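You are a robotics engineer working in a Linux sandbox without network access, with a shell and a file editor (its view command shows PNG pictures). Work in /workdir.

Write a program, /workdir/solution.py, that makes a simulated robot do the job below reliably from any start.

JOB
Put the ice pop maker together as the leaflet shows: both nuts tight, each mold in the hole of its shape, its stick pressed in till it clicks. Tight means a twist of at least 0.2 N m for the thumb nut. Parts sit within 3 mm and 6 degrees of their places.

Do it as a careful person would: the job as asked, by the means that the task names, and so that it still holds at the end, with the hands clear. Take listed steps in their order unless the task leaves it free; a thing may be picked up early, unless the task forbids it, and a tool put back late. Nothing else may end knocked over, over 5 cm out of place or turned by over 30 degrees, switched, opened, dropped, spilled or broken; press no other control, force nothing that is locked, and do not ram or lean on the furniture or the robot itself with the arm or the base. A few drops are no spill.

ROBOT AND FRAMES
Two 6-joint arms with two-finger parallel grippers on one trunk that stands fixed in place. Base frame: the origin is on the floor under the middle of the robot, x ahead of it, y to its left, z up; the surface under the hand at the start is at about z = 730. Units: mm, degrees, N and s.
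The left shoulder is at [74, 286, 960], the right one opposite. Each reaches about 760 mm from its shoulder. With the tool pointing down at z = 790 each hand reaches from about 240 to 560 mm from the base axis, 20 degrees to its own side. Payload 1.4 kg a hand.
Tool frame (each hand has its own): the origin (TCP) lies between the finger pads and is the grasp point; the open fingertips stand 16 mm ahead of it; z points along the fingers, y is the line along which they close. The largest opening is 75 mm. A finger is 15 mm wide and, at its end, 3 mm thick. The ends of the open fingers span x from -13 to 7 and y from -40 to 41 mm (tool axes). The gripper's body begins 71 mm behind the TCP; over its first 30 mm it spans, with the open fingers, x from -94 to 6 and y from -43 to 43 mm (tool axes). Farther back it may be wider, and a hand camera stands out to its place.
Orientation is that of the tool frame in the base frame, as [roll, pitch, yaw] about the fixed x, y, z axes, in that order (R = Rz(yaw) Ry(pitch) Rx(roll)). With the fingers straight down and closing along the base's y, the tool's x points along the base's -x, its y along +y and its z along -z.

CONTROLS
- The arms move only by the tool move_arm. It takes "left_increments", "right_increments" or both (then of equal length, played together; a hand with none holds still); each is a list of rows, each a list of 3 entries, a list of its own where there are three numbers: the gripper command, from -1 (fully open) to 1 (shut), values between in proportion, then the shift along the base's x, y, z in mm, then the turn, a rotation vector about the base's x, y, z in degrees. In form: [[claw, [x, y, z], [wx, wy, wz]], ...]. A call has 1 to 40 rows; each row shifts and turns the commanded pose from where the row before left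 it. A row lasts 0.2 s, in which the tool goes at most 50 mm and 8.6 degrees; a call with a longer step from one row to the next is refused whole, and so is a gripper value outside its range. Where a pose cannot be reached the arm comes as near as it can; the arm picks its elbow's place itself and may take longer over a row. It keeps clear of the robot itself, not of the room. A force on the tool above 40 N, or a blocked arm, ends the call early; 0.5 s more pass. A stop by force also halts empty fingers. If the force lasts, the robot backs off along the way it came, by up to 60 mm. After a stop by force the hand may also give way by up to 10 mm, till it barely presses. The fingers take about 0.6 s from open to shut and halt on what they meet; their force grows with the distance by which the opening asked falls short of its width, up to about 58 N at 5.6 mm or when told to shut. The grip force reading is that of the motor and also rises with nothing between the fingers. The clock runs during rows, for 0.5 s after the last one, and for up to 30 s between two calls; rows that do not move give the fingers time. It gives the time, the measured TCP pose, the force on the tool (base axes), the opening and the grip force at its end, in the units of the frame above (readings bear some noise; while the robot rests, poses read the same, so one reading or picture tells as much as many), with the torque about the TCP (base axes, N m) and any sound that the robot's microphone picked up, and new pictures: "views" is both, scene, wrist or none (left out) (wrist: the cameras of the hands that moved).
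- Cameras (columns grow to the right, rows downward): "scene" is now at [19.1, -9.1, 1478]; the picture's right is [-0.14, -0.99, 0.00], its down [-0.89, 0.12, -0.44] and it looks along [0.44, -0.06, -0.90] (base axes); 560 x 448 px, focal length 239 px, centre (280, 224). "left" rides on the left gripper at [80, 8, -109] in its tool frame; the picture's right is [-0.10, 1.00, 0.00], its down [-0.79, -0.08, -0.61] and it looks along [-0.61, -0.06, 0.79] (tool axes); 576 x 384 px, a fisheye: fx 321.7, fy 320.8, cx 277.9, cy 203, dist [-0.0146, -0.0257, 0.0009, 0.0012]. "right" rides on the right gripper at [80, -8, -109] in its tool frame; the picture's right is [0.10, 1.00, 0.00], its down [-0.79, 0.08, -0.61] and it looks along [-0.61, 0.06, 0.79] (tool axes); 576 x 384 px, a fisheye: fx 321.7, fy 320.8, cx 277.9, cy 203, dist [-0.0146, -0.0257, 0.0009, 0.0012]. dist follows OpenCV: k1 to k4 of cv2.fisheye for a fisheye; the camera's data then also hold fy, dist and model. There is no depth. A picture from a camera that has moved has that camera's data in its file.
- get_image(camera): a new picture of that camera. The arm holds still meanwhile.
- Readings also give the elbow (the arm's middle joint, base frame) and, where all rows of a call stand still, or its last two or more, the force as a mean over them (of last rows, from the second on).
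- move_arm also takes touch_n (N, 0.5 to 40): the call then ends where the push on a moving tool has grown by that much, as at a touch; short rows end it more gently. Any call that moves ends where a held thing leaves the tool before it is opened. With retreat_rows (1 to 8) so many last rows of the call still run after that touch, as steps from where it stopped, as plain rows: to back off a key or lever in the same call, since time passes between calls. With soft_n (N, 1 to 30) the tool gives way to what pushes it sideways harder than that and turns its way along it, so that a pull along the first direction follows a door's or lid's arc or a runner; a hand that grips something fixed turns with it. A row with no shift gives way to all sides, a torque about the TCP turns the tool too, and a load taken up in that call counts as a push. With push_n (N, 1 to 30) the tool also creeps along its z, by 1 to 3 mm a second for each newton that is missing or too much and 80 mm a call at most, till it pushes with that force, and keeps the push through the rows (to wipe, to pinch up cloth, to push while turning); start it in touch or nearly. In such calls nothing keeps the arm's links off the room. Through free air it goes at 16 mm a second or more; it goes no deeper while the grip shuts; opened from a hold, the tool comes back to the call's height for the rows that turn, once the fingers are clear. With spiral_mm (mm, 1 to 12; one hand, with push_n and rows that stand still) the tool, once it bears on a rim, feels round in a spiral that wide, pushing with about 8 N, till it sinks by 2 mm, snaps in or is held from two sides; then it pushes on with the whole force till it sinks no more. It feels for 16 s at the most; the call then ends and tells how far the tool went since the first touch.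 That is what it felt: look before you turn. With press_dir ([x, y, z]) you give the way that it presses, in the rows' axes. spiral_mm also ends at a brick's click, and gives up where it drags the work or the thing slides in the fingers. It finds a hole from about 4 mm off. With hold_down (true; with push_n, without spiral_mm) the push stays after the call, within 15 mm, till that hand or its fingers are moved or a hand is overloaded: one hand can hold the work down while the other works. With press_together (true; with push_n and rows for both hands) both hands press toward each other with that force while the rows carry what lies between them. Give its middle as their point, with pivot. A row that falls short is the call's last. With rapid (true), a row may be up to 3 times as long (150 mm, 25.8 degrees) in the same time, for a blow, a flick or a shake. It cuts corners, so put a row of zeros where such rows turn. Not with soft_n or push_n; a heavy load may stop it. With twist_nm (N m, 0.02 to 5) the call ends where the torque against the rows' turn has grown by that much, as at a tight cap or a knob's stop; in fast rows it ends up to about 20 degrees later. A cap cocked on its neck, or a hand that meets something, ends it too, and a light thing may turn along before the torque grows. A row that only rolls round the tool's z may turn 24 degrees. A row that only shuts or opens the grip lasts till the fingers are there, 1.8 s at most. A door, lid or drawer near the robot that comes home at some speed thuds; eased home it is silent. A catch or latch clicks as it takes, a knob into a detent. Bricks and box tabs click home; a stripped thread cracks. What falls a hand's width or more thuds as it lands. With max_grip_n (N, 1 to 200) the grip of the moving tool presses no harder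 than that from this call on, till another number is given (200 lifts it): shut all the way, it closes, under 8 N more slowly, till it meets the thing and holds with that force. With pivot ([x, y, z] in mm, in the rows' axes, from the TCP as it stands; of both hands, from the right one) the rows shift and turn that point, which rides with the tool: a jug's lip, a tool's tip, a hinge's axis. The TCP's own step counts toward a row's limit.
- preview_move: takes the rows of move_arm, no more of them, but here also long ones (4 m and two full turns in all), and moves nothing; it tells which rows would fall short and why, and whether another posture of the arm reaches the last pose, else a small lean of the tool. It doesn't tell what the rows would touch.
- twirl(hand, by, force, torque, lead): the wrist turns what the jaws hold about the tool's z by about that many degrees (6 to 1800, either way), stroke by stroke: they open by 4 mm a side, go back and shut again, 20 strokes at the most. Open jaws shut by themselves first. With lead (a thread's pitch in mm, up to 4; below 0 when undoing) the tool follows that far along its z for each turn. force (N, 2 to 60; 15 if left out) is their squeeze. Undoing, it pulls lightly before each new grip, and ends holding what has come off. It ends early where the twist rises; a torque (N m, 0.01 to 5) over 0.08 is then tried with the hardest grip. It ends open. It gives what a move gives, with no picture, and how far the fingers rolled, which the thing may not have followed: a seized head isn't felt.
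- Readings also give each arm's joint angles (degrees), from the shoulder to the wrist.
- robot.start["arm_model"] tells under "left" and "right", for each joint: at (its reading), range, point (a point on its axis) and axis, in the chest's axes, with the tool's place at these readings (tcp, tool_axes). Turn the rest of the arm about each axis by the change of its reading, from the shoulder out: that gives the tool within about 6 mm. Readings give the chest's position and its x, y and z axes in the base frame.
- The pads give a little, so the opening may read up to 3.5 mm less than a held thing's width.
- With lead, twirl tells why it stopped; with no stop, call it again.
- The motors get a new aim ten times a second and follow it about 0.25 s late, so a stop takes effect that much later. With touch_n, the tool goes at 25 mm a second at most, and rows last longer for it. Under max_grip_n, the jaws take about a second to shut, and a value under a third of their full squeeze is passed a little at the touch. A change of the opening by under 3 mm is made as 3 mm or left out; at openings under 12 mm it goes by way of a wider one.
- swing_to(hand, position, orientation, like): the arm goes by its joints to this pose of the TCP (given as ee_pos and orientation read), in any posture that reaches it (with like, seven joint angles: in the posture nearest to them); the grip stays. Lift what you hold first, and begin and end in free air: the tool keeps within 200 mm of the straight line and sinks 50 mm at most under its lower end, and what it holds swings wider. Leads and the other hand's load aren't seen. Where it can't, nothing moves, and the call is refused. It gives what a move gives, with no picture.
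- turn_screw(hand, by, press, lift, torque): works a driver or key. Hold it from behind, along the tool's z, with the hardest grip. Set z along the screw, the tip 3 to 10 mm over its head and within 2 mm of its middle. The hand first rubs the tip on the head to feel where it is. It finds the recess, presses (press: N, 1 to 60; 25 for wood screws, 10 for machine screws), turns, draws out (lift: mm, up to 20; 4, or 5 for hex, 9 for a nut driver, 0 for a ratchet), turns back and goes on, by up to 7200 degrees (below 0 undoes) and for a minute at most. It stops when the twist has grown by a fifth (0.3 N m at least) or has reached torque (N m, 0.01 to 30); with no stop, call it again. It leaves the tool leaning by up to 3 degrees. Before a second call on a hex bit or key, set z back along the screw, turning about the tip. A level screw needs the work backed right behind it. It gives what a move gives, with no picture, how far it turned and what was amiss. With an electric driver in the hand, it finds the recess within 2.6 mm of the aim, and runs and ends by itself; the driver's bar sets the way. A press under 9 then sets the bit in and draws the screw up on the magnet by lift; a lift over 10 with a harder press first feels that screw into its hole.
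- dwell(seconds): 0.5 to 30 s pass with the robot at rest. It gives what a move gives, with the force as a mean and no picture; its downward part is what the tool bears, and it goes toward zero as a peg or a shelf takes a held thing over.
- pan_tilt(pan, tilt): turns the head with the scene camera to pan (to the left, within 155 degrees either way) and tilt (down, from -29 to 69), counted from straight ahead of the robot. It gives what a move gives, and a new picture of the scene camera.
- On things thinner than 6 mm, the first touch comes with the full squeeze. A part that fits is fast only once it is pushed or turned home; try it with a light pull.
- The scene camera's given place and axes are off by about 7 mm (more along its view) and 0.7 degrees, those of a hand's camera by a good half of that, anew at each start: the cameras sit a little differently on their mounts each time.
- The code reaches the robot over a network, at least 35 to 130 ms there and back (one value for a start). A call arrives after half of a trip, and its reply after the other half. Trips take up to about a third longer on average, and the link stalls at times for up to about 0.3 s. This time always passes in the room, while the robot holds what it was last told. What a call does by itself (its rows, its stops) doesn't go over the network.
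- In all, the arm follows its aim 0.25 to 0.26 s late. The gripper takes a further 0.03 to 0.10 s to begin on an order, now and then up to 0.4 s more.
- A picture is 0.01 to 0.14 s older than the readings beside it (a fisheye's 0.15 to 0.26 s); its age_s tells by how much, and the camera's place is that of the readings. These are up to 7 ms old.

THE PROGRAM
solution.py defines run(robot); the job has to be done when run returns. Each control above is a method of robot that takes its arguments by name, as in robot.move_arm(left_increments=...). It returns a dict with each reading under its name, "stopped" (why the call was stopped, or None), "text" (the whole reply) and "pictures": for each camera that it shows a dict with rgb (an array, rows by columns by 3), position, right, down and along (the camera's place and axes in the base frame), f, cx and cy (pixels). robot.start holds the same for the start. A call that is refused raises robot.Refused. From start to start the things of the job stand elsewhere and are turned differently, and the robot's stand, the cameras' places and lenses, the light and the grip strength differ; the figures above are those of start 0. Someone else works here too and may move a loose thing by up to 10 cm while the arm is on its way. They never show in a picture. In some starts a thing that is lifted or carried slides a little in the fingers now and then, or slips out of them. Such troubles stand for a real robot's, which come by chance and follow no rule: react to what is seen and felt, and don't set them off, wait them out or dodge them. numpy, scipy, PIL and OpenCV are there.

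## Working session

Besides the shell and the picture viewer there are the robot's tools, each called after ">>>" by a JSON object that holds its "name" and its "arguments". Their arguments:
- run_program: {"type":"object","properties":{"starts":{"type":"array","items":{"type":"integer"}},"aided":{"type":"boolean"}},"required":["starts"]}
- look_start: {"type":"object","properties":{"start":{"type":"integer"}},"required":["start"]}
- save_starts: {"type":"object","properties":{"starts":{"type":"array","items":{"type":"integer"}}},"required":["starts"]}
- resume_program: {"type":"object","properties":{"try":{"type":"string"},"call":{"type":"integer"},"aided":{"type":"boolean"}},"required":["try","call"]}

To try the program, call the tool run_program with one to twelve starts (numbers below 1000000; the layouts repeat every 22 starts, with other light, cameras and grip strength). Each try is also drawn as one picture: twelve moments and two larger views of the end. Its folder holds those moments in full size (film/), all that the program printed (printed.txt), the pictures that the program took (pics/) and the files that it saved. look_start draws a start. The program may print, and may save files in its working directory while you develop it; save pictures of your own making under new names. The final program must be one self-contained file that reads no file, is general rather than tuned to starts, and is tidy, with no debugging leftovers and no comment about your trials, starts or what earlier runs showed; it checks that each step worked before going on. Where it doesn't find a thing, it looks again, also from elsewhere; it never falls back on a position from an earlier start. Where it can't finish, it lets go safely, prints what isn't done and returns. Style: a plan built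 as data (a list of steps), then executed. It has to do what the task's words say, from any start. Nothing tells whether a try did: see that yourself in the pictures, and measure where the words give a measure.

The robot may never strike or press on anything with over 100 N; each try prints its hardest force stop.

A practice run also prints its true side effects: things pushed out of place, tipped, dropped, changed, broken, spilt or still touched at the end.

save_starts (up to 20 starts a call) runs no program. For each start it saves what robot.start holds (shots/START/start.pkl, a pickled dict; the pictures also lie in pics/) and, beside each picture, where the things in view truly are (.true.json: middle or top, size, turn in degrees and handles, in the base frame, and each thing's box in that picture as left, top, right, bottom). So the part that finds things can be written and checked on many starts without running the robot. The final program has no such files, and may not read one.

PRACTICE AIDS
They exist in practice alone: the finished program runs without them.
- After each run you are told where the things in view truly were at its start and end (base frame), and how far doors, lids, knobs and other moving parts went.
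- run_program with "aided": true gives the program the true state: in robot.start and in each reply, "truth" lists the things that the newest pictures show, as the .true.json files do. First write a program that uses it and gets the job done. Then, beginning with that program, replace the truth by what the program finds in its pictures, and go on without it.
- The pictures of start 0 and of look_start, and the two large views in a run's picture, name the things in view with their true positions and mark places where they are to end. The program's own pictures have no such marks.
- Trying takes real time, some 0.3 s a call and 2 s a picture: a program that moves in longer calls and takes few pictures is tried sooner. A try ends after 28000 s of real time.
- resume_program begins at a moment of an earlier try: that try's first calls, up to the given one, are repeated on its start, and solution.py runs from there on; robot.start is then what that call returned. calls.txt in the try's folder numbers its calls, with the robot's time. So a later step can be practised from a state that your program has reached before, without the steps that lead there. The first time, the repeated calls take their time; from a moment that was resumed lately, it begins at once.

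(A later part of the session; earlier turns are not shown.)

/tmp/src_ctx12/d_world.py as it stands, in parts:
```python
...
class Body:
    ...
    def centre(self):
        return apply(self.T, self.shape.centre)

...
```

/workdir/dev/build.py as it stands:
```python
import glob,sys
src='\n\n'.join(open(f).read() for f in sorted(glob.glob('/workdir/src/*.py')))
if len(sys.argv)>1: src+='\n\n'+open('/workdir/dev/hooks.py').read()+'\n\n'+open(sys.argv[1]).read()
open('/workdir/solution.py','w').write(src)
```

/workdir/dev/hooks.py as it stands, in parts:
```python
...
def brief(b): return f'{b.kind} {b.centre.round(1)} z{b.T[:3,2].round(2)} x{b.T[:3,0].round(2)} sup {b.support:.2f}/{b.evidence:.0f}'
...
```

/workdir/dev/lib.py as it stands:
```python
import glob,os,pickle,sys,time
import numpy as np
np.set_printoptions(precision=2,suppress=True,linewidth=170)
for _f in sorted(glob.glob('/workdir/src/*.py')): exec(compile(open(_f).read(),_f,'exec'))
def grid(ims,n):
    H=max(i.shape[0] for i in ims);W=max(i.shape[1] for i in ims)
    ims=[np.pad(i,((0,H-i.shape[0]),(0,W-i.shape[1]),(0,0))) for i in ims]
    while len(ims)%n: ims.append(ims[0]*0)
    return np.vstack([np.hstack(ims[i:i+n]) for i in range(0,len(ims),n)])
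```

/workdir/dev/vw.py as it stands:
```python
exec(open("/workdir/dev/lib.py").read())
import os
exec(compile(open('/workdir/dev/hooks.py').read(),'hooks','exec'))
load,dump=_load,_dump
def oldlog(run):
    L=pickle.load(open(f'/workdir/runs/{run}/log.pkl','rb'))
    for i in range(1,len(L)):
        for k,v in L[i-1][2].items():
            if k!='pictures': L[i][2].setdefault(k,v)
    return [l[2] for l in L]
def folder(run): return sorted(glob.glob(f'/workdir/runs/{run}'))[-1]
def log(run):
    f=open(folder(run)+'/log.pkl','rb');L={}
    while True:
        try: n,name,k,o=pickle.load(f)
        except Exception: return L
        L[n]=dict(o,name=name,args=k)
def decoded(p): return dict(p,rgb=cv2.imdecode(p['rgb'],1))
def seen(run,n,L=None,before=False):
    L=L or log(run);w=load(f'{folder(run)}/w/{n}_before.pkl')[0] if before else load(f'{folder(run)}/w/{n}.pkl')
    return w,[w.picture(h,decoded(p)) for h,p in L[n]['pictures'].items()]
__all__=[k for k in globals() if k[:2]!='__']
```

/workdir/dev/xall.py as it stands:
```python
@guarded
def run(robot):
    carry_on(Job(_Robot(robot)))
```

```bash
cd /workdir; cat src/d_world.py
```

```text
# ------------------------------------------------------------------ the estimate of arms and things

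LEVEL = np.array([1, 1, 0, 0, 0, 1.0])
BALL = unit(block((-1, 0, 1), (-1, 0, 1), (-1, 0, 1))[np.arange(27) != 13])


def read_pose(reply, hand):
    R = Rotation.from_euler("xyz", reply[hand + "_orientation"], degrees=True).as_matrix()
    return pose(R, reply[hand + "_ee_pos"])


@functools.lru_cache(maxsize=None)
def clouds(shape):
    return [np.vstack([solid.corners, solid.skin(60)[0]]) for solid in shape.solids]


class Arm:
    """An arm's readings, and the errors that lie between them and the truth."""

    FOOT, ZERO, MOUNT, FLEX, PLAY, DRIFT = (slice(6 * k, 6 * k + 6) for k in range(6))
    TYPICAL = np.r_[np.zeros(18), 0, 0.04, 0.03, 0.28, 0.35, 0, 0.135, 0.17, 0.17, 0.14, 0.18, 0.05, np.zeros(6)]
    SPREAD = np.r_[9, 9, 9, 0.7, 0.7, 0.7, 1, 1.2, 1.2, 3, 3, 3, 3, 3, 3, 0.4, 0.4, 0.4,
                   0, 0.015, 0.02, 0.12, 0.2, 0, 0.04, 0.08, 0.08, 0.06, 0.06, 0.04, 0.04, 0.03, 0.04, 0.07, 0.07, 0.07]
    BENDING = np.array([0.15, 0.15, 0.2, 0.35, 0.35, 0.35])
    MASSES = np.array([1.4, 1.0, 0.45, 0.4, 0.7])

    def __init__(self, hand, first, reply):
        self.hand, self.slot = hand, np.arange(first, first + 36)
        self.errors = self.TYPICAL.copy()
        self.q, self.slack = joints(hand, read_pose(reply, hand))[0], np.zeros(6)
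        self.load, self.span = None, 0.0
        self.read(reply)

    def read(self, reply):
        """Takes a reply's readings; returns how far the joints went."""
        self.reading, self.opening = read_pose(reply, self.hand), reply[self.hand + "_gripper_width"]
        travel = joints(self.hand, self.reading)[0] - self.q
        self.q, self.slack = self.q + travel, np.clip(self.slack + travel / 0.135, -1, 1)
        return norm(travel)

    def strains(self, q, slack):
        """The torque of gravity on each joint, and the side of its play at which the joint rests."""
        T, points, axes = links(self.hand, q)
        centres = np.vstack([(points[1:5] + points[2:]) / 2, apply(T, (-40, 0, -90))])
        weights = np.triu(np.tile(self.MASSES, (6, 1)), -1) * 9.81e-3
        arms = weights @ centres - weights.sum(1)[:, None] * points
        torques = axes[:, 1] * arms[:, 0] - axes[:, 0] * arms[:, 1]
        side = np.tanh(torques / 0.1)
        return torques, side - (1 - abs(side)) * slack

    def bias(self, q, slack):
        torques, side = self.strains(q, slack)
        e = self.errors
        return e[self.ZERO] + e[self.DRIFT] + e[self.FLEX] * torques + e[self.PLAY] * side

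    @property
    def foot(self):
        return twist(self.errors[self.FOOT], ARM_FOOT[self.hand])

    def true(self, q, slack):
        return self.foot @ links(self.hand, q + self.bias(q, slack))[0]

    @property
    def T(self):
        return self.true(self.q, self.slack)

    def nearly(self, q):
        """The tool's true poses at some joint readings, near enough for planning."""
        return self.foot @ links(self.hand, q + self.offset)[0]

    def balls(self, q):
        return apply(self.foot, arm_balls(self.hand, q + self.offset).reshape(-1, 3)).reshape(*q.shape[:-1], -1, 3)

    @property
    def offset(self):
        return self.bias(self.q, self.slack)

    def solve(self, T):
        """The joint readings, near enough for planning, at which the tool is truly at T, and their room."""
        q, room = joints(self.hand, invert(self.foot) @ T)
        q = q - self.offset
        return q, np.minimum(room, np.minimum(q - JOINT_RANGE[:, 0], JOINT_RANGE[:, 1] - q).min(-1))

    def reading_for(self, T):
        """What the arm will read when its tool has gone from here to the true pose T."""
        true = joints(self.hand, invert(self.foot) @ T)[0]
        way = true - self.q - self.bias(self.q, self.slack)
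        slack = np.clip(self.slack + way / 0.06, -1, 1)
        return links(self.hand, true - self.bias(self.q + way, slack))[0]

    def jacobian(self, about):
        """How the errors shift and turn the tool, about a point."""
        _, points, axes = links(self.hand, self.q + self.errors[self.ZERO])
        each = np.c_[np.cross(axes, about - points) * RAD, axes].T
        torques, side = self.strains(self.q, self.slack)
        return np.hstack([carried(ARM_FOOT[self.hand], about), each, np.zeros((6, 6)), each * torques, each * side, each])

    def fingers(self):
        return [(FINGERS[side], self.T @ pose(at=Y * side * self.opening / 2)) for side in (1, -1)]


class Body:
    """A thing at pose T. While a hand holds it, grip is its pose in the tool's frame.

    Evidence is how much of its edges the last pictures should show, support the share that they did show.
    On its way to a seat, goal is its pose there. Once it is built in, home names its place.
    """

    def __init__(self, kind, slot):
        self.kind, self.shape, self.slot = kind, SHAPES[kind], slot
        self.T, self.arm, self.grip = np.eye(4), None, None
        self.support = self.evidence = self.bore = 0.0
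        self.doubted, self.clicked, self.goal, self.home = False, False, None, None

    @property
    def centre(self):
        return apply(self.T, self.shape.centre)

    @property
    def merit(self):
        return self.evidence * (self.support - 0.3)


class World:
    """Arms, scene camera and things, with the covariance of their errors (a Kalman filter)."""

    CAMERA = np.arange(72, 78)

    def __init__(self, reply):
        self.arms = {hand: Arm(hand, 36 * k, reply) for k, hand in enumerate(HANDS)}
        self.scene, self.bodies = np.zeros(6), []
        self.table, self.floor = np.array([[150.0, -700], [800, 700]]), TABLE
        self.casts = {name: [] for name in ("scene", *HANDS)}
        self.P = np.diag(np.r_[Arm.SPREAD, Arm.SPREAD, 5, 5, 8, 0.7, 0.7, 0.7] ** 2)
        self.add("platform", np.eye(4), np.array([1, 1, 2, 0.1, 0.1, 0.1]))

    def read(self, reply):
        for arm in self.arms.values():
            kept, i = math.exp(-arm.read(reply) / 20), arm.slot[Arm.DRIFT]
            arm.errors[Arm.DRIFT] *= kept
            self.P[i] *= kept
            self.P[:, i] *= kept
            self.P[i, i] += (1 - kept ** 2) * Arm.SPREAD[Arm.DRIFT] ** 2
        self.refresh()

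    def refresh(self):
        for body in self.bodies:
            if body.arm:
                body.T = body.arm.T @ body.grip

    def all(self, kind):
        return [body for body in self.bodies if kind in body.kind]

    def one(self, kind):
        return next(iter(self.all(kind)), None)

    def add(self, kind, T, spread):
        body = Body(kind, len(self.P) + np.arange(6))
        self.P = np.pad(self.P, (0, 6))
        self.bodies.append(body)
        self.put(body, T, spread)
        return body

    def remove(self, body):
        kept = np.setdiff1d(np.arange(len(self.P)), body.slot)
        self.P = self.P[np.ix_(kept, kept)]
        self.bodies.remove(body)
        for other in self.bodies:
            other.slot = np.searchsorted(kept, other.slot)

    def put(self, body, T, spread, arm=None, axes=np.eye(3), about=None):
        """Starts a thing's estimate anew, at rest or in an arm's hand."""
        if body.arm and body.arm.load is body:
            body.arm.load = None
        body.T, body.arm = T, arm
        if arm:
            body.grip, arm.load, arm.span = invert(arm.T) @ T, body, arm.opening
        self.P[body.slot] = self.P[:, body.slot] = 0
        self.loosen([body], spread, axes, about)

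    def pass_to(self, body, arm):
        """Notes that a thing rides with an arm from now on, or with none."""
        before = self.jacobian(body, body.centre)
        if body.arm and body.arm.load is body:
            body.arm.load = None
        body.arm = arm
        if arm:
            body.grip, arm.load, arm.span = invert(arm.T) @ body.T, body, arm.opening
        after, G = self.jacobian(body, body.centre), np.eye(len(self.P))
        G[body.slot] += np.linalg.solve(after[:, body.slot], before - after)
        self.P = G @ self.P @ G.T

    def tie(self, body, T, holder, spread, axes, about):
        """Takes in that an arm or a thing keeps a thing at T, give or take spread along and about some axes."""
        H = self.jacobian(body, about)
        if isinstance(holder, Arm):
            H[:, holder.slot] -= holder.jacobian(about)
        else:
            H -= self.jacobian(holder, about)
        way = T @ invert(body.T)
        self.learn(in_axes(axes.T) @ H, in_axes(axes.T) @ np.r_[apply(way, about) - about, turn_of(way[:3, :3])], spread)

    def jolt(self, arm):
        """Allows that an arm bends under a load, or springs back from one."""
        i = arm.slot[Arm.DRIFT]
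        self.P[i, i] += Arm.BENDING ** 2

    def loosen(self, bodies, spread, axes=np.eye(3), about=None):
        """Allows that things may have shifted and turned together by about that much."""
        G = np.zeros((len(self.P), 6))
        for body in bodies:
            lever = carried(bodies[0].centre if about is None else about, body.centre)
            G[body.slot] = in_axes(body.T[:3, :3].T) @ lever @ in_axes(axes) * spread
        self.P += G @ G.T

    def jacobian(self, body, about):
        """How the errors shift and turn a thing, about a point."""
        H = np.zeros((6, len(self.P)))
        H[:, body.slot] = carried(body.centre, about) @ in_axes(body.T[:3, :3])
        if body.arm:
            H[:, body.arm.slot] = body.arm.jacobian(about)
        return H

    def camera_jacobian(self, picture, about, moving=True):
        H, arm = np.zeros((6, len(self.P))), self.arms.get(picture.name)
        if arm and moving:
            H[:, arm.slot] = arm.jacobian(about)
        slot = arm.slot[Arm.MOUNT] if arm else self.CAMERA
        H[:, slot] = carried(picture.T[:3, 3], about) @ in_axes(picture.T[:3, :3])
        return H

    def correct(self, change):
        for arm in self.arms.values():
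            arm.errors += change[arm.slot]
        self.scene += change[self.CAMERA]
        for body in self.bodies:
            own = twist(change[body.slot], body.shape.centre)
            body.T = body.T @ own
            if body.arm:
                body.grip = body.grip @ own
        self.refresh()

    def learn(self, H, surprise, noise):
        """Takes in that H times the errors is known to be surprise, give or take noise."""
        gain = np.linalg.solve(H @ self.P @ H.T + np.diag(np.square(noise)), H @ self.P).T
        self.correct(gain @ surprise)
        self.P -= gain @ H @ self.P

    def picture(self, name, data):
        """A picture just taken, with the robot's own parts in it marked."""
        picture = Picture(name, data)
        if name in self.arms:
            arm = self.arms[name]
            picture.q, picture.slack, picture.tool = arm.q, arm.slack, arm.T
            picture.mount = invert(arm.reading) @ picture.told
        self.aim(picture)
        self.mask(picture)
        self.balance(picture)
        return picture

    def balance(self, picture):
        """Takes a camera's colour cast out, going by the robot's own grey parts."""
        if picture.name in self.arms:
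            patch = block((7,), np.linspace(8, 13, 5), np.linspace(-50, -28, 12))
            fingers = zip(self.arms[picture.name].fingers(), (1, -1))
            grey = np.vstack([apply(T, patch * (1, side, 1)) for (_, T), side in fingers])
        else:
            grey = block(np.linspace(60, 140, 8), np.linspace(-200, 200, 30), (859,))
        colours = sample(picture.rgb, picture.pixels(grey)[None])[0]
        self.casts[picture.name].append(np.median(colours / (colours.mean(1, keepdims=True) + 1e-3), 0))
        picture.rgb /= np.median(self.casts[picture.name], 0).clip(0.85, 1.15).astype(np.float32)

    def aim(self, picture):
        arm = self.arms.get(picture.name)
        if arm:
            picture.T = arm.true(picture.q, picture.slack) @ picture.mount @ twist(arm.errors[Arm.MOUNT])
        else:
            picture.T = picture.told @ twist(self.scene)

    def mask(self, picture):
        picture.cover[:] = FAR
        for arm in self.arms.values():
            own = arm.hand == picture.name
            pieces = arm.fingers() + [(PALM, arm.T), (CAMERA, arm.T)][:1 if own else 2]
            picture.hide([apply(T, cloud) for shape, T in pieces for cloud in clouds(shape)], 2 if own else 3)
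            if not own:
                picture.hide([centre + BALL * ARM_BALL for centre in arm.balls(arm.q)], 3)

    def sights(self, pictures, bodies, current, with_fingers):
        """For each thing in each picture: the thing, its edges, its pose, and how the errors move it there."""
        for picture in pictures:
            self.aim(picture)
            for body in bodies:
                others = [(other.shape, other.T) for other in self.bodies if other is not body]
                edges = Edges(picture, body.shape, body.T, others)
                if edges.weights.sum() > 4:
                    H = self.jacobian(body, body.centre) - self.camera_jacobian(picture, body.centre)
                    H[:, :self.CAMERA[-1] + 1] *= current
                    yield body, edges, body.T, H
            if with_fingers and picture.name in self.arms:
                for shape, T in self.arms[picture.name].fingers():
                    bare = copy.copy(picture)
                    bare.cover = np.full_like(picture.cover, FAR)
                    edges = Edges(bare, shape, T, [])
                    edges.keep(edges.by_colour & (shape.points[edges.index, 2] > -25))
                    yield None, edges, T, -self.camera_jacobian(picture, apply(T, shape.centre), moving=False)

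    def fit(self, pictures, bodies=None, current=True, with_fingers=False):
        """Refines the estimate by the edges in pictures; those that are not current leave the arms alone."""
        bodies = [body for body in self.bodies if body.kind != "leaflet"] if bodies is None else bodies
        total, limit, absent = np.zeros(len(self.P)), 40.0, []
        for body in bodies:
            body.support = body.evidence = 0.0
        for _ in range(6):
            sights = [sight for sight in self.sights(pictures, bodies, current, with_fingers) if sight[0] not in absent]
            if not sights:
                self.correct(-total)
                return
            H = np.vstack([np.vstack([sight[3], np.zeros(len(self.P))]) for sight in sights])
            own = [0.12] * 6 if current else [0.6, 0.6, 0.6, 0.3, 0.3, 0.3]
            noise = np.ravel([own + [0.7 if body and body.arm else 0.2] for body, *_ in sights])
            S = H @ self.P @ H.T + np.diag(noise ** 2)
            blocks = [slice(7 * k, 7 * k + 7) for k in range(len(sights))]
            for (_, edges, T, _), k in zip(sights, blocks):
                edges.search(T, S[k, k], limit)
            pull, strength, supports = anneal([sight[1] for sight in sights], blocks, S, H @ total)
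            change = self.P @ H.T @ pull - total
            self.correct(change)
            total += change
            moved = max(abs(sight[1].jacobian @ (H[k] @ change)).max() for sight, k in zip(sights, blocks))
            for body in set(sight[0] for sight in sights) - {None}:
                mine = np.array([each for sight, each in zip(sights, supports) if sight[0] is body])
                body.support, body.evidence = mine[:, 0].sum() / mine[:, 1].sum(), mine[:, 1].sum()
            unseen = [body for body in bodies if body not in absent and body.evidence and body.support < 0.3]
            if limit < 40:
                absent += unseen
            if moved < 1.5 and not unseen:
                break
            limit = float(np.clip(moved, 3, limit / 2))
        self.P -= self.P @ H.T @ np.linalg.solve(np.eye(len(S)) + strength @ S, strength) @ H @ self.P
        self.P = (self.P + self.P.T) / 2
        for picture in pictures:
            self.aim(picture)

    def guesses(self, body):
        """Where else a thing may lie: for each guess, the arguments with which put() starts from it."""
        if body.arm:
            axes, pad = body.arm.T[:3, :3], apply(body.arm.T, PAD)
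            slides = [np.r_[7 * way, 0, 0, 0] for way in rot(Y, range(0, 360, 60)) @ X]
            slides += [np.r_[0, 0, 0, degrees * Y] for degrees in (0, 8, -8)]
            return [(twist(in_axes(axes) @ slide, pad) @ body.T, np.array([3, 0.4, 3, 1, 5, 1]), body.arm, axes, pad)
                    for slide in slides]
        if body.kind not in PARTS:
            return [(T, np.array([12, 12, 0.5, 0.1, 0.1, 3]))
                    for T in shifted(body.T, block((0, -35, 35), (0, -25, 25), (0,)))]
        poses = [body.T]
        if body.kind == "nut":  # Its outline is much the same from all sides.
            own, leans = body.T[:3, 2], ((0, 360), (26, 60), (90, 45))
            for axis in np.vstack([rot(Z, range(0, 360, step)) @ rot(Y, lean) @ Z for lean, step in leans]):
                axis = -axis if axis @ own < -0.5 else axis
                poses.append(twist(np.r_[0, 0, 0, unit(np.cross(own, axis)) * angle(own, axis)], body.centre) @ body.T)
        return [(T, np.array([4, 4, 2, 4, 4, 6])) for T in poses]

    def refit(self, pictures, body, margin=1.3):
        """Seeks the edges of a thing farther off, and takes what is found if it matches clearly better."""
        start, P = body.T, self.P.copy()
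        least = min(max(body.support + 0.15, 0.55), 0.74) if body.arm else 0.55
        best = margin * max(body.merit, 0.1 * body.evidence), start, body.grip, body.support, body.evidence, P
        for guess in self.guesses(body):
            self.P = P.copy()
            self.put(body, *guess)
            self.fit(pictures, [body], current=False)
            if body.support > least and body.merit > best[0]:
                best = body.merit, body.T, body.grip, body.support, body.evidence, self.P
        _, body.T, body.grip, body.support, body.evidence, self.P = best
        body.bore *= max(start[:3, 2] @ body.T[:3, 2], 0)

    def built(self):
        return [body for body in self.bodies if body.home]

    def shake(self, amount=1.0):
        """Allows that the assembly has slid on the table, and rocked on its stands."""
        base, built = self.one("base"), self.built()
        self.loosen([base] + built, amount * np.array([1, 1, 0.05, 0.02, 0.02, 0.5]))
        self.loosen(built, amount * np.array([0.4, 0.4, 0.15, 0.5, 0.2, 0.1]), base.T[:3, :3], base.centre)
        for body in built:
            self.loosen([body], np.full(6, 0.15 * math.sqrt(amount)))

    def visible(self, picture, points):
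        eye = picture.T[:3, 3]
        distances, rays = norm(points - eye), unit(points - eye)
        seen = picture.shows(picture.pixels(points), distances)
        for body in self.bodies:
            seen &= depth_of(body.shape, body.T, eye, rays) > distances - 1.5
        return seen

    def coloured(self, picture, body):
        """The share of a thing's visible side that has its colour in a picture."""
        points = apply(body.T, body.shape.skin(120)[0])
        points = points[self.visible(picture, points)]
        if len(points) < 12:
            return 1.0
        least, drop = COLOURS[body.shape.colour][1:]
        values = feature(body.shape.colour, sample(picture.rgb, picture.pixels(points)[None]))
        return (values > least - drop / 3).mean()

    def watch(self, pictures):
        """Follows things that have shifted a little, and casts doubt on those that are gone."""
        for _ in range(2):
            evidence = sum(body.evidence for body in self.built())
            if evidence > 60 and sum(body.support * body.evidence for body in self.built()) < 0.5 * evidence:
                self.shake(6)
                self.fit(pictures, [self.one("base")] + self.built())
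        for body in self.bodies:
            part = body.kind in PARTS
            if body.kind in FIXTURES or body.evidence < (25 if part else 150) or body.support > 0.35:
                continue
            if not body.arm:
                self.refit(pictures, body)
            if part and body.support < 0.3 and (body.evidence > 45 or body.arm):
                body.doubted |= min(self.coloured(picture, body) for picture in pictures) < 0.6
            body.doubted |= body.support < 0.15 and not part

    def turn_up(self, pictures, nut):
        """Turns a nut's model over if the pictures show its bore on top; tells whether it did."""
        for picture in pictures:
            eye = apply(invert(nut.T), picture.T[:3, 3])
            under = eye[2] < NUT_TOP / 2
            height = 0 if under else NUT_TOP
            points = apply(nut.T, np.vstack([ring(2 * r, 2 * r, r, height) for r in (1, 3, 8)]))
            pixels_a_mm = abs(eye[2] - height) / (eye @ eye) * picture.focal[0]
            if pixels_a_mm > 0.35 and self.visible(picture, points).all():
                middle, inner, outer = sample(picture.rgb, picture.pixels(points)[None])[0, :, 2].reshape(3, -1)
                dark = min(middle.min(), inner.min()) < 0.62 * np.median(outer)
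                nut.bore += pixels_a_mm * (3 if dark else -1) * (1 if under else -1)
        if nut.bore < 0:
            self.put(nut, nut.T @ pose(rot(X, 180), NUT_TOP * Z), np.array([1, 1, 1, 2, 2, 2.0]))
            nut.bore *= -1
            return True
        return False


def anneal(all_edges, blocks, S, already):
    """Matches edges ever more strictly. S is the covariance of their shifts, already what was applied."""
    shift, strength, drive = np.zeros(len(S)), np.zeros_like(S), np.zeros(len(S))
    for share in np.linspace(0, 1, 9):
        supports = []
        for edges, k in zip(all_edges, blocks):
            J, spread = edges.jacobian, (0.55 * edges.reach) ** (1 - share) * 0.7 ** share
            found, weights = edges.match(J @ shift[k], spread)
            supports.append((weights.sum(), edges.weights.sum()))
            weights = weights * ramp(weights.sum() / edges.weights.sum(), 0.15, 0.5) / spread ** 2
            strength[k, k] = J.T @ (J * weights[:, None])
            drive[k] = J.T @ (weights * found) + strength[k, k] @ already[k]
        pull = np.linalg.solve(np.eye(len(S)) + strength @ S, drive)
        shift = S @ pull - already
    return pull, strength, supports
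```

```bash
cd /workdir; cat src/g_rig.py src/h_survey.py
```

```text
# ------------------------------------------------------------------ moving and looking

LENS = np.array([80.0, 0, -109])
SIGHT = rot(Y, -20) @ Z
PARKED = np.array([-58.0, -8, 92, 82, 90, 0])
SLIP = np.array([0.8, 0.2, 0.8, 0.6, 2.0, 0.6])
# By so many degrees a joint comes to rest short of its aim, while so much of its former lag is lost.
FRICTION, FADING = np.array([0.17, 0.35, 0.27, 0.24, 0.2, 0.16]), np.array([0.4, 0.5, 0.55, 0.2, 0.1, 0.1])


class Failure(Exception):
    """Something did not work out; the step that it belongs to is begun again."""


def in_sight(world, T, points, without=()):
    """Which points the camera of a hand at pose T would show."""
    x, y, z = (apply(invert(T), points) - LENS).T
    seen = (z > 0) & (-x > 0.1 * z) & (-x < 0.62 * z) & (abs(y) < 0.8 * z)
    eye = apply(T, LENS)
    for body in world.bodies:
        i = np.flatnonzero(seen & (body not in without))
        seen[i] = depth_of(body.shape, body.T, eye, unit(points[i] - eye)) > norm(points[i] - eye) - 3
    return seen


class Rig:
    """The robot, with the estimate that its readings and pictures feed."""

    def __init__(self, robot):
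        self.robot, self.reply = robot, robot.start
        self.world = World(robot.start)
        self.arms = self.world.arms
        self.aims = {hand: arm.reading for hand, arm in self.arms.items()}
        self.openings = {hand: FULL_OPEN for hand in HANDS}
        self.looks = {hand: 0 for hand in HANDS}

    def call(self, name, **options):
        try:
            self.reply = getattr(self.robot, name)(**options)
        except self.robot.Refused as refusal:
            raise Failure(f"a call was refused: {refusal}") from None
        self.world.read(self.reply)
        if any(sound in str(self.reply.get("heard")) for sound in ("snap", "click")):
            for stick, arm in itertools.product(self.world.all("stick"), self.arms.values()):
                stick.clicked |= norm(apply(stick.T, 80 * Z) - arm.T[:3, 3]) < 35
        return self.reply

    def check_loads(self):
        """Fails if the fingers that held a thing have shut on nothing."""
        for arm in self.arms.values():
            body = arm.load
            if body and arm.opening < min(arm.span / 2, 4):
                self.world.put(body, shifted(body.T, (TABLE + 20 - body.centre[2]) * Z), np.ones(6))
                body.doubted = True
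                raise Failure(f"the {body.kind} has slipped out of the {arm.hand} hand")

    def row(self, hand, A, B):
        shift, rotation = gap(A, B)
        return [float(np.clip(1 - 2 * self.openings[hand] / FULL_OPEN, -1, 1)), shift.tolist(), rotation.tolist()]

    def play(self, hand, aims, **options):
        """Aims a hand's motors at some poses in turn; tells whether they went through all of them."""
        for first in range(0, len(aims), 40):
            part = aims[first:first + 40]
            rows = [self.row(hand, A, B) for A, B in zip([self.aims[hand]] + part, part)]
            reply = self.call("move_arm", **{hand + "_increments": rows}, **options)
            through = not reply["stopped"] and not any("out of reach" in key for key in reply)
            self.aims[hand] = part[-1] if through else self.arms[hand].reading
            self.check_loads()
            if not through:
                return False
        return True

    def aim_for(self, hand, T):
        """Where to aim the motors for the tool to go from where it is to the true pose T."""
        arm = self.arms[hand]
        goal, lag = joints(hand, arm.reading_for(T))[0], joints(hand, self.aims[hand])[0] - arm.q
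        moving = 1 - np.exp(-abs(goal - arm.q) / 0.3)
        return links(hand, goal + lag + moving * (FRICTION * np.sign(goal - arm.q) - FADING * lag))[0]

    def strain(self, hand):
        """How far below the tool its motors are aimed."""
        return self.arms[hand].reading[2, 3] - self.aims[hand][2, 3]

    def steer(self, hand, corners, mm, degrees, rest=1, **options):
        """Aims the motors along straight lines through some poses, by so much a row at most."""
        corners = [self.aims[hand], *corners]
        aims = [T for A, B in zip(corners, corners[1:]) for T in between(A, B, mm, degrees)]
        return self.play(hand, aims + aims[-1:] * rest, **options)

    def follow(self, hand, poses, degrees, **options):
        """Moves the tool through true poses that lie close together."""
        return self.steer(hand, [self.aim_for(hand, T) for T in poses], 20, degrees, **options)

    def slide(self, hand, T, pace=12, rest=1):
        """Moves the tool straight to T, by at most pace mm a row."""
        return self.steer(hand, [self.aim_for(hand, T)], pace, min(pace / 2, 6), rest)

    def settle(self, hand, T, mm=0.5, degrees=0.4, tries=4):
        """Takes out what the soft joints have left of the way to T."""
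        for _ in range(tries):
            shift, rotation = gap(self.arms[hand].T, T)
            if norm(shift) < mm and norm(rotation) < degrees:
                break
            self.slide(hand, T)

    def relax(self, hand):
        """Aims the motors at where the tool is, so that it presses on nothing."""
        self.steer(hand, [self.arms[hand].reading], 12, 6, 0)

    def travel(self, hand, T, alone=True):
        """Takes the tool to T by a free way, as a rule after the other arm has made room."""
        arm = self.arms[hand]
        if alone:
            self.park(OTHER[hand])
        route = Space(self.world, hand).route(T) if arm.solve(T)[1] > 0 else None
        if route is None:
            raise Failure(f"the {hand} hand finds no free way")
        route[0], route[-1] = (joints(hand, each)[0] for each in (self.aims[hand], arm.reading_for(T)))
        aims = []
        for a, b in zip(route, route[1:]):
            count = strides(hand, a, b) + 2
            times = np.linspace(0, 1, 200)
            speeds = np.cumsum(np.minimum(np.minimum(times, 1 - times) * count / 2, 1) + 0.01)
            shares = np.interp(np.linspace(0, 1, math.ceil(count) + 1), times, speeds - speeds[0])[1:]
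            aims += list(links(hand, a + (b - a) * (shares / shares[-1])[:, None])[0])
        if not self.steer(hand, aims, 49, 8.5, 0):
            raise Failure(f"the {hand} arm was stopped on its way: {self.reply['stopped']}")

    def park(self, hand):
        arm = self.arms[hand]
        if abs(arm.q - PARKED).max() > 5:
            self.travel(hand, arm.nearly(PARKED), alone=False)

    def open_to(self, hand, opening, **options):
        self.openings[hand] = min(opening, FULL_OPEN)
        self.play(hand, [self.aims[hand]] * 2, **options)

    def snap(self, hand):
        """A picture of a hand's camera, once the arm is at rest."""
        self.play(hand, [self.aims[hand]], views="wrist")
        return self.world.picture(hand, self.reply["pictures"][hand])

    def look(self, hand, wary=False):
        """Takes a picture and refines the estimate by it; wary, if what the hand holds has likely slid."""
        world, arm, pictures = self.world, self.arms[hand], [self.snap(hand)]
        self.looks[hand] += 1
        if arm.load:
            world.loosen([arm.load], SLIP, arm.T[:3, :3], apply(arm.T, PAD))
        world.fit(pictures, with_fingers=self.looks[hand] < 5)
        if arm.load and arm.load.support < 0.5:
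            world.loosen([arm.load], 5 * SLIP, arm.T[:3, :3], apply(arm.T, PAD))
            world.fit(pictures, [arm.load])
        if arm.load and (wary or arm.load.support < 0.5 or arm.load.evidence > 60):
            world.refit(pictures, arm.load, 1.2)
        world.watch(pictures)
        return pictures

    def overview(self):
        """A picture of the head camera with both arms out of its way, and empty hands open for further looks."""
        for hand in HANDS:
            self.park(hand)
            if not self.arms[hand].load:
                self.open_to(hand, FULL_OPEN)
        return self.world.picture("scene", self.call("pan_tilt", pan=0, tilt=60)["pictures"]["scene"])

    def viewpoints(self, hand, targets, near, flattest, count=140):
        """Free poses, at random, from which a hand's camera looks at one of the targets."""
        arm, tries = self.arms[hand], 40 * count
        R = rot(Z, CHANCE.uniform(0, 360, tries)) @ rot(Y, CHANCE.uniform(0, 90, tries))
        R = R @ rot(Z, CHANCE.uniform(0, 360, tries)) @ DOWN
        sight, targets = R @ SIGHT, targets[CHANCE.integers(len(targets), size=tries)]
        poses = pose(R, targets - sight * CHANCE.uniform(near, 380, (tries, 1)) - R @ LENS)
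        slope = np.arccos(-sight[:, 2]) / RAD
        poses = poses[(arm.solve(poses)[1] > 6) & (slope < flattest)][:3 * count]
        if len(poses):
            load = arm.load and (arm.load.shape, arm.load.grip)
            poses = poses[Space(self.world, hand).room(poses, load=load) > 24]
        return poses[:count]

    def scan(self, hand, points, most, earlier=(), near=220, flattest=60):
        """Takes pictures until each of the points was seen from several sides, or so many are taken."""
        arm, pictures = self.arms[hand], []
        self.park(OTHER[hand])
        poses = self.viewpoints(hand, points, near, flattest)
        if not len(poses):
            return pictures
        to_eyes = apply(poses, LENS)[:, None] - points
        worth = np.array([in_sight(self.world, T, points) for T in poses]) * np.minimum(290 / norm(to_eyes), 1) ** 2

        def discount(T):
            to_eye = apply(T, LENS) - points
            apart = np.arccos((unit(to_eyes) * unit(to_eye)).sum(-1).clip(-1, 1)) / RAD
            worth[:] *= 1 - in_sight(self.world, T, points) * (norm(to_eye) < 420) * (1 - 0.5 * ramp(apart, 10, 45))

        for picture in earlier:
            if picture.name in HANDS:
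                discount(picture.tool)
        while len(pictures) < most and worth.sum(1).max() > 0.02 * len(points):
            best = (worth.sum(1) / (1 + 0.002 * abs(arm.solve(poses)[0] - arm.q).max(1))).argmax()
            self.travel(hand, poses[best])
            pictures += self.look(hand)
            discount(poses[best])
        return pictures
# ------------------------------------------------------------------ the survey of the table

STANDING = np.array([6, 6, 0.3, 0.05, 0.05, 2])
COUNTS = {"plate": 1, **{kind: 2 for kind in sorted(PARTS, key=lambda kind: family(kind) != "mold")}}


def lattice(low, high, height, step=25):
    return block(np.arange(low[0], high[0], step), np.arange(low[1], high[1], step), (height,))


class Surveyor(Rig):
    """Finds the things on the table, and finds them again."""

    @contextlib.contextmanager
    def aloft(self, height):
        """Keeps the arms so far over the table, clear of things that are not yet found."""
        self.world.floor = TABLE + height
        try:
            yield
        finally:
            self.world.floor = TABLE

    def find_furniture(self):
        world, picture = self.world, self.overview()
        for body in [body for body in world.bodies if body.kind != "platform"]:
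            world.remove(body)
        finder = Finder(world, [picture])

        def find(kind, around, reach, turns=12):
            T, _, share = finder.level(kind, around, reach, turns)
            if share < 0.4:
                raise Failure(f"the {kind} is not seen")
            finder.paint(world.add(kind, T, STANDING * (1, 1, 10 if kind == "plate" else 1, 1, 1, 1)))
            return T[:3, 3]

        base = find("base", pose(rot(Z, 90), (450, 0, TABLE)), (220, 300))
        rack = find("rack", pose(at=base + (-50, -300, 0)), 130)
        board = find("board", pose(at=base + (-50, 300, 0)), 130)
        find("plate", pose(at=board + 20 * Z), 130)
        find("leaflet", pose(at=(rack + board) / 2 + 190 * X), 40, 5)
        world.fit([picture], world.bodies)
        world.table = np.array([rack[:2] - (190, 240), board[:2] + (200, 240)])
        return picture

    def free_of_things(self, points):
        for body in self.world.bodies:
            points = points[body.shape.distance(apply(invert(body.T), points), 5) > 4]
        return points

    def box(self, centre=np.zeros(3), reach=1000):
        """The corners of the room over the table within reach of a point."""
        low, high = self.world.table
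        return (np.r_[np.maximum(centre[:2] - reach, low - 40), TABLE],
                np.r_[np.minimum(centre[:2] + reach, high + 40), TABLE + 170])

    def survey(self, *_):
        world = self.world
        pictures = [self.find_furniture()]
        rack, board = world.one("rack").T, world.one("board").T
        left = lattice(board[:2, 3] - (150, 170), board[:2, 3] + (140, 30), TABLE + 60)
        right = self.free_of_things(lattice(rack[:2, 3] - (205, 140), rack[:2, 3] + (140, 190), TABLE + 25))
        roof = apply(rack, np.repeat(RACK_HOLES, 4, 0) + 20 * Z)
        with self.aloft(125):
            pictures += self.scan("left", left, 4)
            pictures += self.scan("right", np.vstack([right, roof]), 6)
        self.collect(pictures, *self.box())
        unsure = [body for body in world.all("stick") if body.evidence < 200]
        if self.missing() or unsure:
            hidden = sum(in_sight(world, each.tool, right) for each in pictures[1:]) < 2
            pictures += self.scan("right", right[hidden | (CHANCE.random(len(right)) < 0.2)], 4, pictures, 170, 78)
            for body in unsure:
                world.remove(body)
            self.collect(pictures, *self.box())
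        for stick in world.all("stick"):
            if stick.T[2, 2] < 0.9 and depth_of(SHAPES["rack"], rack, stick.centre, Z[None])[0] < 99:
                self.study(stick, pictures)
        self.review()

    def study(self, stick, earlier):
        """Looks at a stick under the rack from the sides that are open, and finds it anew."""
        points, pictures = apply(stick.T, np.vstack([stick.shape.skin(120)[0], [-Z] * 30])), list(earlier)
        for hand in HANDS:
            pictures += self.scan(hand, points, 2, pictures, 150, 85)
        self.world.remove(stick)
        self.collect(pictures, *self.box(stick.centre, 100), [stick])

    def missing(self):
        return [kind for kind, count in COUNTS.items() if len(self.world.all(kind)) < count]

    def adopt(self, kind, T, pictures):
        body = self.world.add(kind, T, np.array([2, 2, 2, 2, 2, 4.0]))
        self.world.fit(pictures, [body], current=False)
        if kind == "nut":
            self.world.refit(pictures, body, 1.05)
            self.world.turn_up(pictures, body)
        return body

    def collect(self, pictures, low, high, former=()):
        """Adds the missing parts that the pictures show within a box, or where such a part was before."""
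        world = self.world
        for picture in pictures:
            world.aim(picture)
        finder = Finder(world, pictures)
        holders = [world.one("rack").T @ pose(rot(Z, 90), (x, -80, BOARD_TOP)) for x in (0, 95)]
        for kind in self.missing():
            likely = [T for body in former if body.kind == kind for T in (body.T, body.goal) if T is not None]
            likely += holders * (kind == "stand")
            while kind in self.missing():
                finder.tune(kind)
                found = [finder.judge(kind, T) for T in likely]
                if kind != "stand" or not any(merit for _, merit in found):
                    found.append(finder.loose(kind, low, high))
                T, merit = max(found, key=lambda each: each[1])
                if not merit:
                    break
                finder.paint(self.adopt(kind, T, pictures))

    def comb(self, centre, reach, most, height):
        """Pictures of a stretch of the table from several sides."""
        points = self.free_of_things(lattice(*self.box(centre, reach), TABLE + 30, min(reach / 6, 40)))
        pictures = []
        with self.aloft(height):
            for hand in HANDS:
                own = points[SIDE[hand] * points[:, 1] < 60]
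                if len(own) > 0.3 * len(points):
                    pictures += self.scan(hand, own, most, flattest=60 if height > 100 else 78)
        return pictures

    def find_again(self, body):
        """Looks for a thing around the place where it was, ever more widely."""
        world = self.world
        riders = world.built() if body.kind == "base" else []
        if body.home or riders:
            world.shake(6)
        pictures = [self.overview()] + self.comb(body.centre, 120, 3, 125)
        world.fit(pictures, [body], current=False)
        if body.kind == "nut" and not body.home:
            world.refit(pictures, body, 1.05)
        if body.support > 0.55 and body.evidence > 40:
            body.doubted = False
        elif body.kind in COUNTS:
            world.remove(body)
            self.collect(pictures, *self.box(body.centre, 260), [body])
        else:
            T, _, share = Finder(world, pictures, [body]).level(body.kind, body.T, 130, 40)
            if share < 0.4:
                raise Failure(f"the {body.kind} is not seen")
            for other in riders:
                other.T = T @ invert(body.T) @ other.T
            body.T, body.doubted = T, False
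            world.loosen([body] + riders, STANDING)
            world.fit(pictures, [body] + riders, current=False)

    def review(self):
        """Finds again whatever is in doubt, and searches the whole table for what is missing."""
        for _ in range(8):
            doubted = [body for body in self.world.bodies if body.doubted and not body.arm]
            if doubted:
                self.find_again(max(doubted, key=lambda body: body.shape.radius))
        pictures = []
        for height in (125, 50):
            if self.missing():
                pictures += [self.overview()] + self.comb(np.zeros(3), 1000, 5, height)
                self.collect(pictures, *self.box())

    def expect_no_surprise(self):
        for body in self.world.bodies:
            if body.doubted:
                raise Failure(f"the {body.kind} is not where it was")
```

```bash
cd /workdir; grep -n -A22 "t=1328.9" runs/037_start41/out.txt | cut -c1-200; cat dev/bad.sh; cat dev/sh.py | head -40; free -m
```

```text
145:== [647] t=1328.9 cpu=182 plug far square stick #0
146-  [647] pinch square stick at [ 564. -298.  800.] right w21 z98 t31 c1.3 exit [ 0.  0. 70.]
147-  [657] pinch -> opening 21.2
148-  [662] take -> sup 0.79/108 off plan [ 4.8 -0.3  0.8 -0.   0.7  0.1]
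149-  [662] insert t31
150-  [691] insert -> [ 3.4 -0.5  0.7]
151-  [695] set_in -> [1.8 0.6 0.9] sup 0.89/69
152-  [695] pressing -> right t16 w27.0
153-plug far square stick, attempt 1: the square stick has moved
154-== [697] t=1418.7 cpu=211 plug far square stick #1
155-  [697] pressing -> left t27 w27.0
156-  [700] low ['square mold 0.00/26']
157-plug far square stick, attempt 2: the square stick has moved
158-== [700] t=1431.7 cpu=212 plug far flat stick #0
159-  [700] pinch flat stick at [ 564. -223.  800.] right w21 z98 t46 c1.3 exit [ 0.  0. 70.]
160-  [709] pinch -> opening 21.2
161-  [714] take -> sup 0.82/120 off plan [-0.1 -1.8 -0.1  0.7 -0.3 -0.2]
162-  [714] insert t44
163-  [742] stopped: stopped in row 5 (right hand): the arm was blocked; the commanded pose is now the measured one
164-  [743] drive -> flat stick depth 37 force 14 clicked False
165-  [753] stopped: stopped in row 5 (right hand): the arm was blocked; the commanded pose is now the measured one
166-  [754] drive -> flat stick depth 37 force 14 clicked False
167-  [754] insert -> [ 2.2 26.3  0.5]
#!/bin/bash
# bad.sh RUN_startK : blocks of out.txt with trouble
grep -v ' low \[' /workdir/runs/$1/out.txt | grep -v 'insert t\|feel_for\|pinch ->' | sed 's/ z\[[^]]*\] x\[[^]]*\]//' | cut -c1-170 | awk '/^== /{if(bad)printf "%s", blk; blk=""; bad=0} {blk=blk $0 "\n"} /attempt [0-9]|recovering|thud|Traceback/{bad=1} END{if(bad)printf "%s", blk}'
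# sh.py RUN scale [raw] calls... -> v/a.png
from vw import *
run,sc=sys.argv[1],float(sys.argv[2]);L=log(run);ims=[];args=sys.argv[3:];raw='raw' in args;crop=None;cols=None
for a in args:
    if a=='raw': continue
    if a[0]=='c': x0,y0,x1,y1=map(int,a[1:].split(','));crop=(576-x1,384-y1,576-x0,384-y0);continue
    if a[0]=='n': cols=int(a[1:]);continue
    for n in ([n for n in L if L[n]['pictures'] and int(a.split('-')[0])<=n<=int(a.split('-')[-1])]):
        if os.path.exists(f'{folder(run)}/w/{n}.pkl'):
            w,pics=seen(run,n,L)
        else: w=World(L[n]);pics=[w.picture(h,decoded(p)) for h,p in L[n]['pictures'].items()]
        if raw: w.bodies=[]
        for c in pics:
            im=overlay(w,c,sc,crop)[:int(384*sc)].copy();cv2.putText(im,f'{n}{c.name[0]}',(5,20),0,.7,(0,255,255),2);ims.append(im)
cv2.imwrite('/workdir/v/a.png',grid(ims,cols or max(1,min(len(ims),1750//ims[0].shape[1]))))
               total        used        free      shared  buff/cache   available
Mem:            3984         350        3317          13         564        3634
Swap:              0           0           0
```

```bash
cd /workdir/dev; cat dry.py | head -80; cat vw.py; cat tr.py
```

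```text
# dry.py N...: the whole plan on a surveyed world with a kinematic robot and no pictures
from vw import *
import vw,io,contextlib
from vw import _hold,_tilt
class Fake:
    class Refused(Exception): pass
    def __init__(s,w):
        s.w=w;s.T={h:w.arms[h].reading for h in HANDS};s.op={h:75. for h in HANDS};s.n=0;s.t=0;s.width={h:0 for h in HANDS};s.start=s.reply()
    def reply(s,**k):
        o=dict(stopped=None,time=s.t,**k)
        for h in HANDS:
            o[h+'_ee_pos']=s.T[h][:3,3].tolist();o[h+'_orientation']=Rotation.from_matrix(s.T[h][:3,:3]).as_euler('xyz',degrees=True).tolist();o[h+'_gripper_width']=s.op[h];o[h+'_torque']=[0,0,.4];o[h+'_wrist_force']=[0,0,0]
        return o
    def move_arm(s,**k):
        s.n+=1;s.t+=.6
        for h in [h for h in HANDS if h+'_increments' in k]:
            for c,d,w in k[h+'_increments']:
                m=3 if k.get('rapid') else 1
                if norm(d)>50*m or norm(w)>8.6*m: raise s.Refused('long row')
                T=pose(turn(w)@s.T[h][:3,:3],s.T[h][:3,3]+d);s.t+=.2;s.op[h]=max((1-c)*37.5,s.width[h] if c>.99 else 0)
                if joints(h,T)[1]<-8: print('   OUT OF REACH',joints(h,T)[0].round());return s.reply(**{'out of reach':1})
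                s.T[h]=T
        return s.reply()
vw.FRICTION[:]=0
class Dry(Job):
    def __init__(s,w):
        s.robot=Fake(w);s.reply=s.robot.start;s.world=w;s.arms=w.arms;s.aims={h:a.reading for h,a in w.arms.items()};s.openings={h:75 for h in HANDS};s.looks={h:9 for h in HANDS};s.notes=[]
    def look(s,hand,wary=False): return []
    def confirm(s,body,hand): pass
    def review(s):
        for b in s.world.bodies: b.doubted=False
    def nudge(s,b,h): s.notes.append(f'N{h.hand[0]}c{h.cost:.1f}');super().nudge(b,h)
    def survey(s,*_): pass
    def scan(s,*a,**k): return []
    def pinch(s,b,h):
        s.robot.width[h.hand]=h.width;s.notes.append(f'{h.hand[0]}w{h.width:.0f}t{_tilt(b.T@h.T)}c{h.cost:.1f}{"A" if h.askew else ""}');super().pinch(b,h)
    def put_down(s,b,T): s.notes.append('shelf');super().put_down(b,T);b.T=T
    def hand_over(s,b,l): s.notes.append('over');super().hand_over(b,l)
    def set_in(s,b,seat,T):
        hand=b.arm.hand;s.notes.append(f'>{seat.parent.kind[:4]} t{_tilt(seat.parent.T@T@invert(b.grip))}');s.insert(b,seat,T);s.slide(hand,seat.parent.T@T@invert(b.grip));s.let_go(hand);b.T=seat.parent.T@T
    def drive(s,b,hand,way,depth,forces):
        if not b.arm: b.clicked=True
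        else: s.slide(hand,shifted(s.arms[hand].T,-min(depth,misfit(b,seat_of(s.world,b.kind,min(s.world.all('flat mold'),key=lambda m:norm(m.centre-b.centre)).home))[1])*Z))
        return 20
    def pressing(s,*a):
        r=super().pressing(*a);s.notes.append(f'P{r[0][0]}t{_tilt(a[0].T@r[1])}');return r
    def screw_down(s,nut,seat,hand):
        s.notes.append(f'sweep{len(sweep(s.world,hand,seat.parent))}');s.let_go(hand);nut.T=seat.parent.T@pose(at=NUT_ENDS*Z)
    def attempt(s,step,count):
        s.notes=[];t=time.time();buf=io.StringIO()
        with contextlib.redirect_stdout(buf): r=vw._attempt(s,step,count)
        bad=[l for l in buf.getvalue().split('\n') if l and not l.startswith('  [')]
        line=f'{describe(step)}: {" ".join(s.notes)}'+(f' ({time.time()-t:.0f}s)' if time.time()-t>15 else '')
        costs=[float(x.split("c")[1].strip("A")) for x in s.notes if x[1]=='w' and 'c' in x]
        if VERBOSE or bad or max(costs+[0])>6: print(' ',line,'|',[b.split(': ')[-1][:60] for b in bad][:2] or '',flush=True)
        if not r and os.environ.get('DUMP'): dump(s.world,f'/tmp/fail{s.name}_{describe(step).replace(" ","_")}.pkl')
        return r
import vw as _v
VERBOSE=os.environ.get('V');_v.ATTEMPTS=int(os.environ.get('A',3))
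if __name__=='__main__':
  for n in sys.argv[1:]:
    w=load(f'worlds/{n}.pkl');job=Dry(w);job.name=n;job.done=[];t=time.time();print('layout',n,flush=True)
    left=job.execute(PLAN);print('  LEFT',[describe(s) for s in left][:6],f'cpu {time.time()-t:.0f} sim {job.robot.t:.0f}',flush=True)
exec(open("/workdir/dev/lib.py").read())
import os
exec(compile(open('/workdir/dev/hooks.py').read(),'hooks','exec'))
load,dump=_load,_dump
def oldlog(run):
    L=pickle.load(open(f'/workdir/runs/{run}/log.pkl','rb'))
    for i in range(1,len(L)):
        for k,v in L[i-1][2].items():
            if k!='pictures': L[i][2].setdefault(k,v)
    return [l[2] for l in L]
def folder(run): return sorted(glob.glob(f'/workdir/runs/{run}'))[-1]
def log(run):
    f=open(folder(run)+'/log.pkl','rb');L={}
    while True:
        try: n,name,k,o=pickle.load(f)
        except Exception: return L
        L[n]=dict(o,name=name,args=k)
def decoded(p): return dict(p,rgb=cv2.imdecode(p['rgb'],1))
def seen(run,n,L=None,before=False):
    L=L or log(run);w=load(f'{folder(run)}/w/{n}_before.pkl')[0] if before else load(f'{folder(run)}/w/{n}.pkl')
    return w,[w.picture(h,decoded(p)) for h,p in L[n]['pictures'].items()]
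__all__=[k for k in globals() if k[:2]!='__']
# tr.py RUN a-b pattern : truth at calls (only changes)
from vw import *
import re
L=log(sys.argv[1]);a,b=map(int,(sys.argv[2].split('-')*2)[:2]);last=set()
for n in L:
    if a<=n<=b and L[n].get('truth') and L[n]['pictures']:
        s=[f"{t['name']} {[int(v) for v in t['centre']]} y{t['yaw']:.0f} t{t.get('tilt')}" for t in L[n]['truth'] if re.search(sys.argv[3],t['name'])]
        new=[x for x in s if x not in last];last|=set(s)
        if new: print(n,'; '.join(new))
```

```bash
cd /workdir/dev; export OMP_NUM_THREADS=1 OPENBLAS_NUM_THREADS=1; ls lib.py; python3 build.py /workdir/dev/xall.py; python3 sh.py 037_start41 1.1 n3 690-700; python3 tr.py 037_start41 640-720 "square"; python3 - <<'EOF'
from vw import *
import resource
for n in (695,697,700):
    for s in ('_before',''):
        w=load(f'/workdir/runs/037_start41/w/{n}{s}.pkl'); w=w[0] if s else w
        print(n,s,[brief(b) for b in w.bodies if b.kind in('square stick','square mold') and b.home=='far' or b.kind=='square stick' and b.centre[1]>-100])
print(resource.getrusage(0).ru_maxrss)
EOF
```

```text
lib.py
647 square mold [413, -15, 797] y2 t0; square mold [498, -12, 797] y92 t0; square pop stick [565, -305, 800] y-90 t0; square pop stick [360, -205, 760] y-91 t105
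662 square pop stick [567, -305, 872] y-90 t1
664 square pop stick [503, -15, 913] y-87 t1
679 square pop stick [497, -12, 850] y-87 t1
695 square mold [499, -11, 797] y92 t0; square pop stick [499, -11, 835] y-87 t0
695 _before ['square mold [497.3  -4.4 797.5] z[ 0. -0.  1.] x[ 1.    0.04 -0.  ] sup 0.83/103', 'square stick [499.8  -3.2 833.3] z[-0.01 -0.    1.  ] x[ 0.04 -1.   -0.  ] sup 0.78/64']
695  ['square mold [497.7  -4.  797.6] z[-0.  0.  1.] x[1.   0.04 0.  ] sup 0.80/58', 'square stick [499.3  -3.4 834.2] z[-0.02 -0.    1.  ] x[ 0.05 -1.    0.  ] sup 0.89/69']
697 _before ['square mold [497.7  -4.  797.6] z[-0.  0.  1.] x[1.   0.04 0.  ] sup 0.80/58', 'square stick [499.3  -3.4 834.2] z[-0.02 -0.    1.  ] x[ 0.05 -1.    0.  ] sup 0.89/69']
697  ['square mold [505.9   0.3 804.2] z[-0.01 -0.01  1.  ] x[1.   0.04 0.01] sup 0.83/51', 'square stick [505.6   0.2 841.8] z[-0.04 -0.01  1.  ] x[ 0.04 -1.   -0.01] sup 0.86/66']
700 _before ['square mold [505.9   0.3 804.2] z[-0.01 -0.01  1.  ] x[1.   0.04 0.01] sup 0.83/51', 'square stick [505.6   0.2 841.8] z[-0.04 -0.01  1.  ] x[ 0.04 -1.   -0.01] sup 0.86/66']
700  ['square mold [498.3  -3.9 797.3] z[0.01 0.   1.  ] x[ 1.    0.04 -0.01] sup 0.83/50', 'square stick [499.3  -3.6 834.6] z[-0.02 -0.    1.  ] x[ 0.04 -1.    0.  ] sup 0.86/68']
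93376
```

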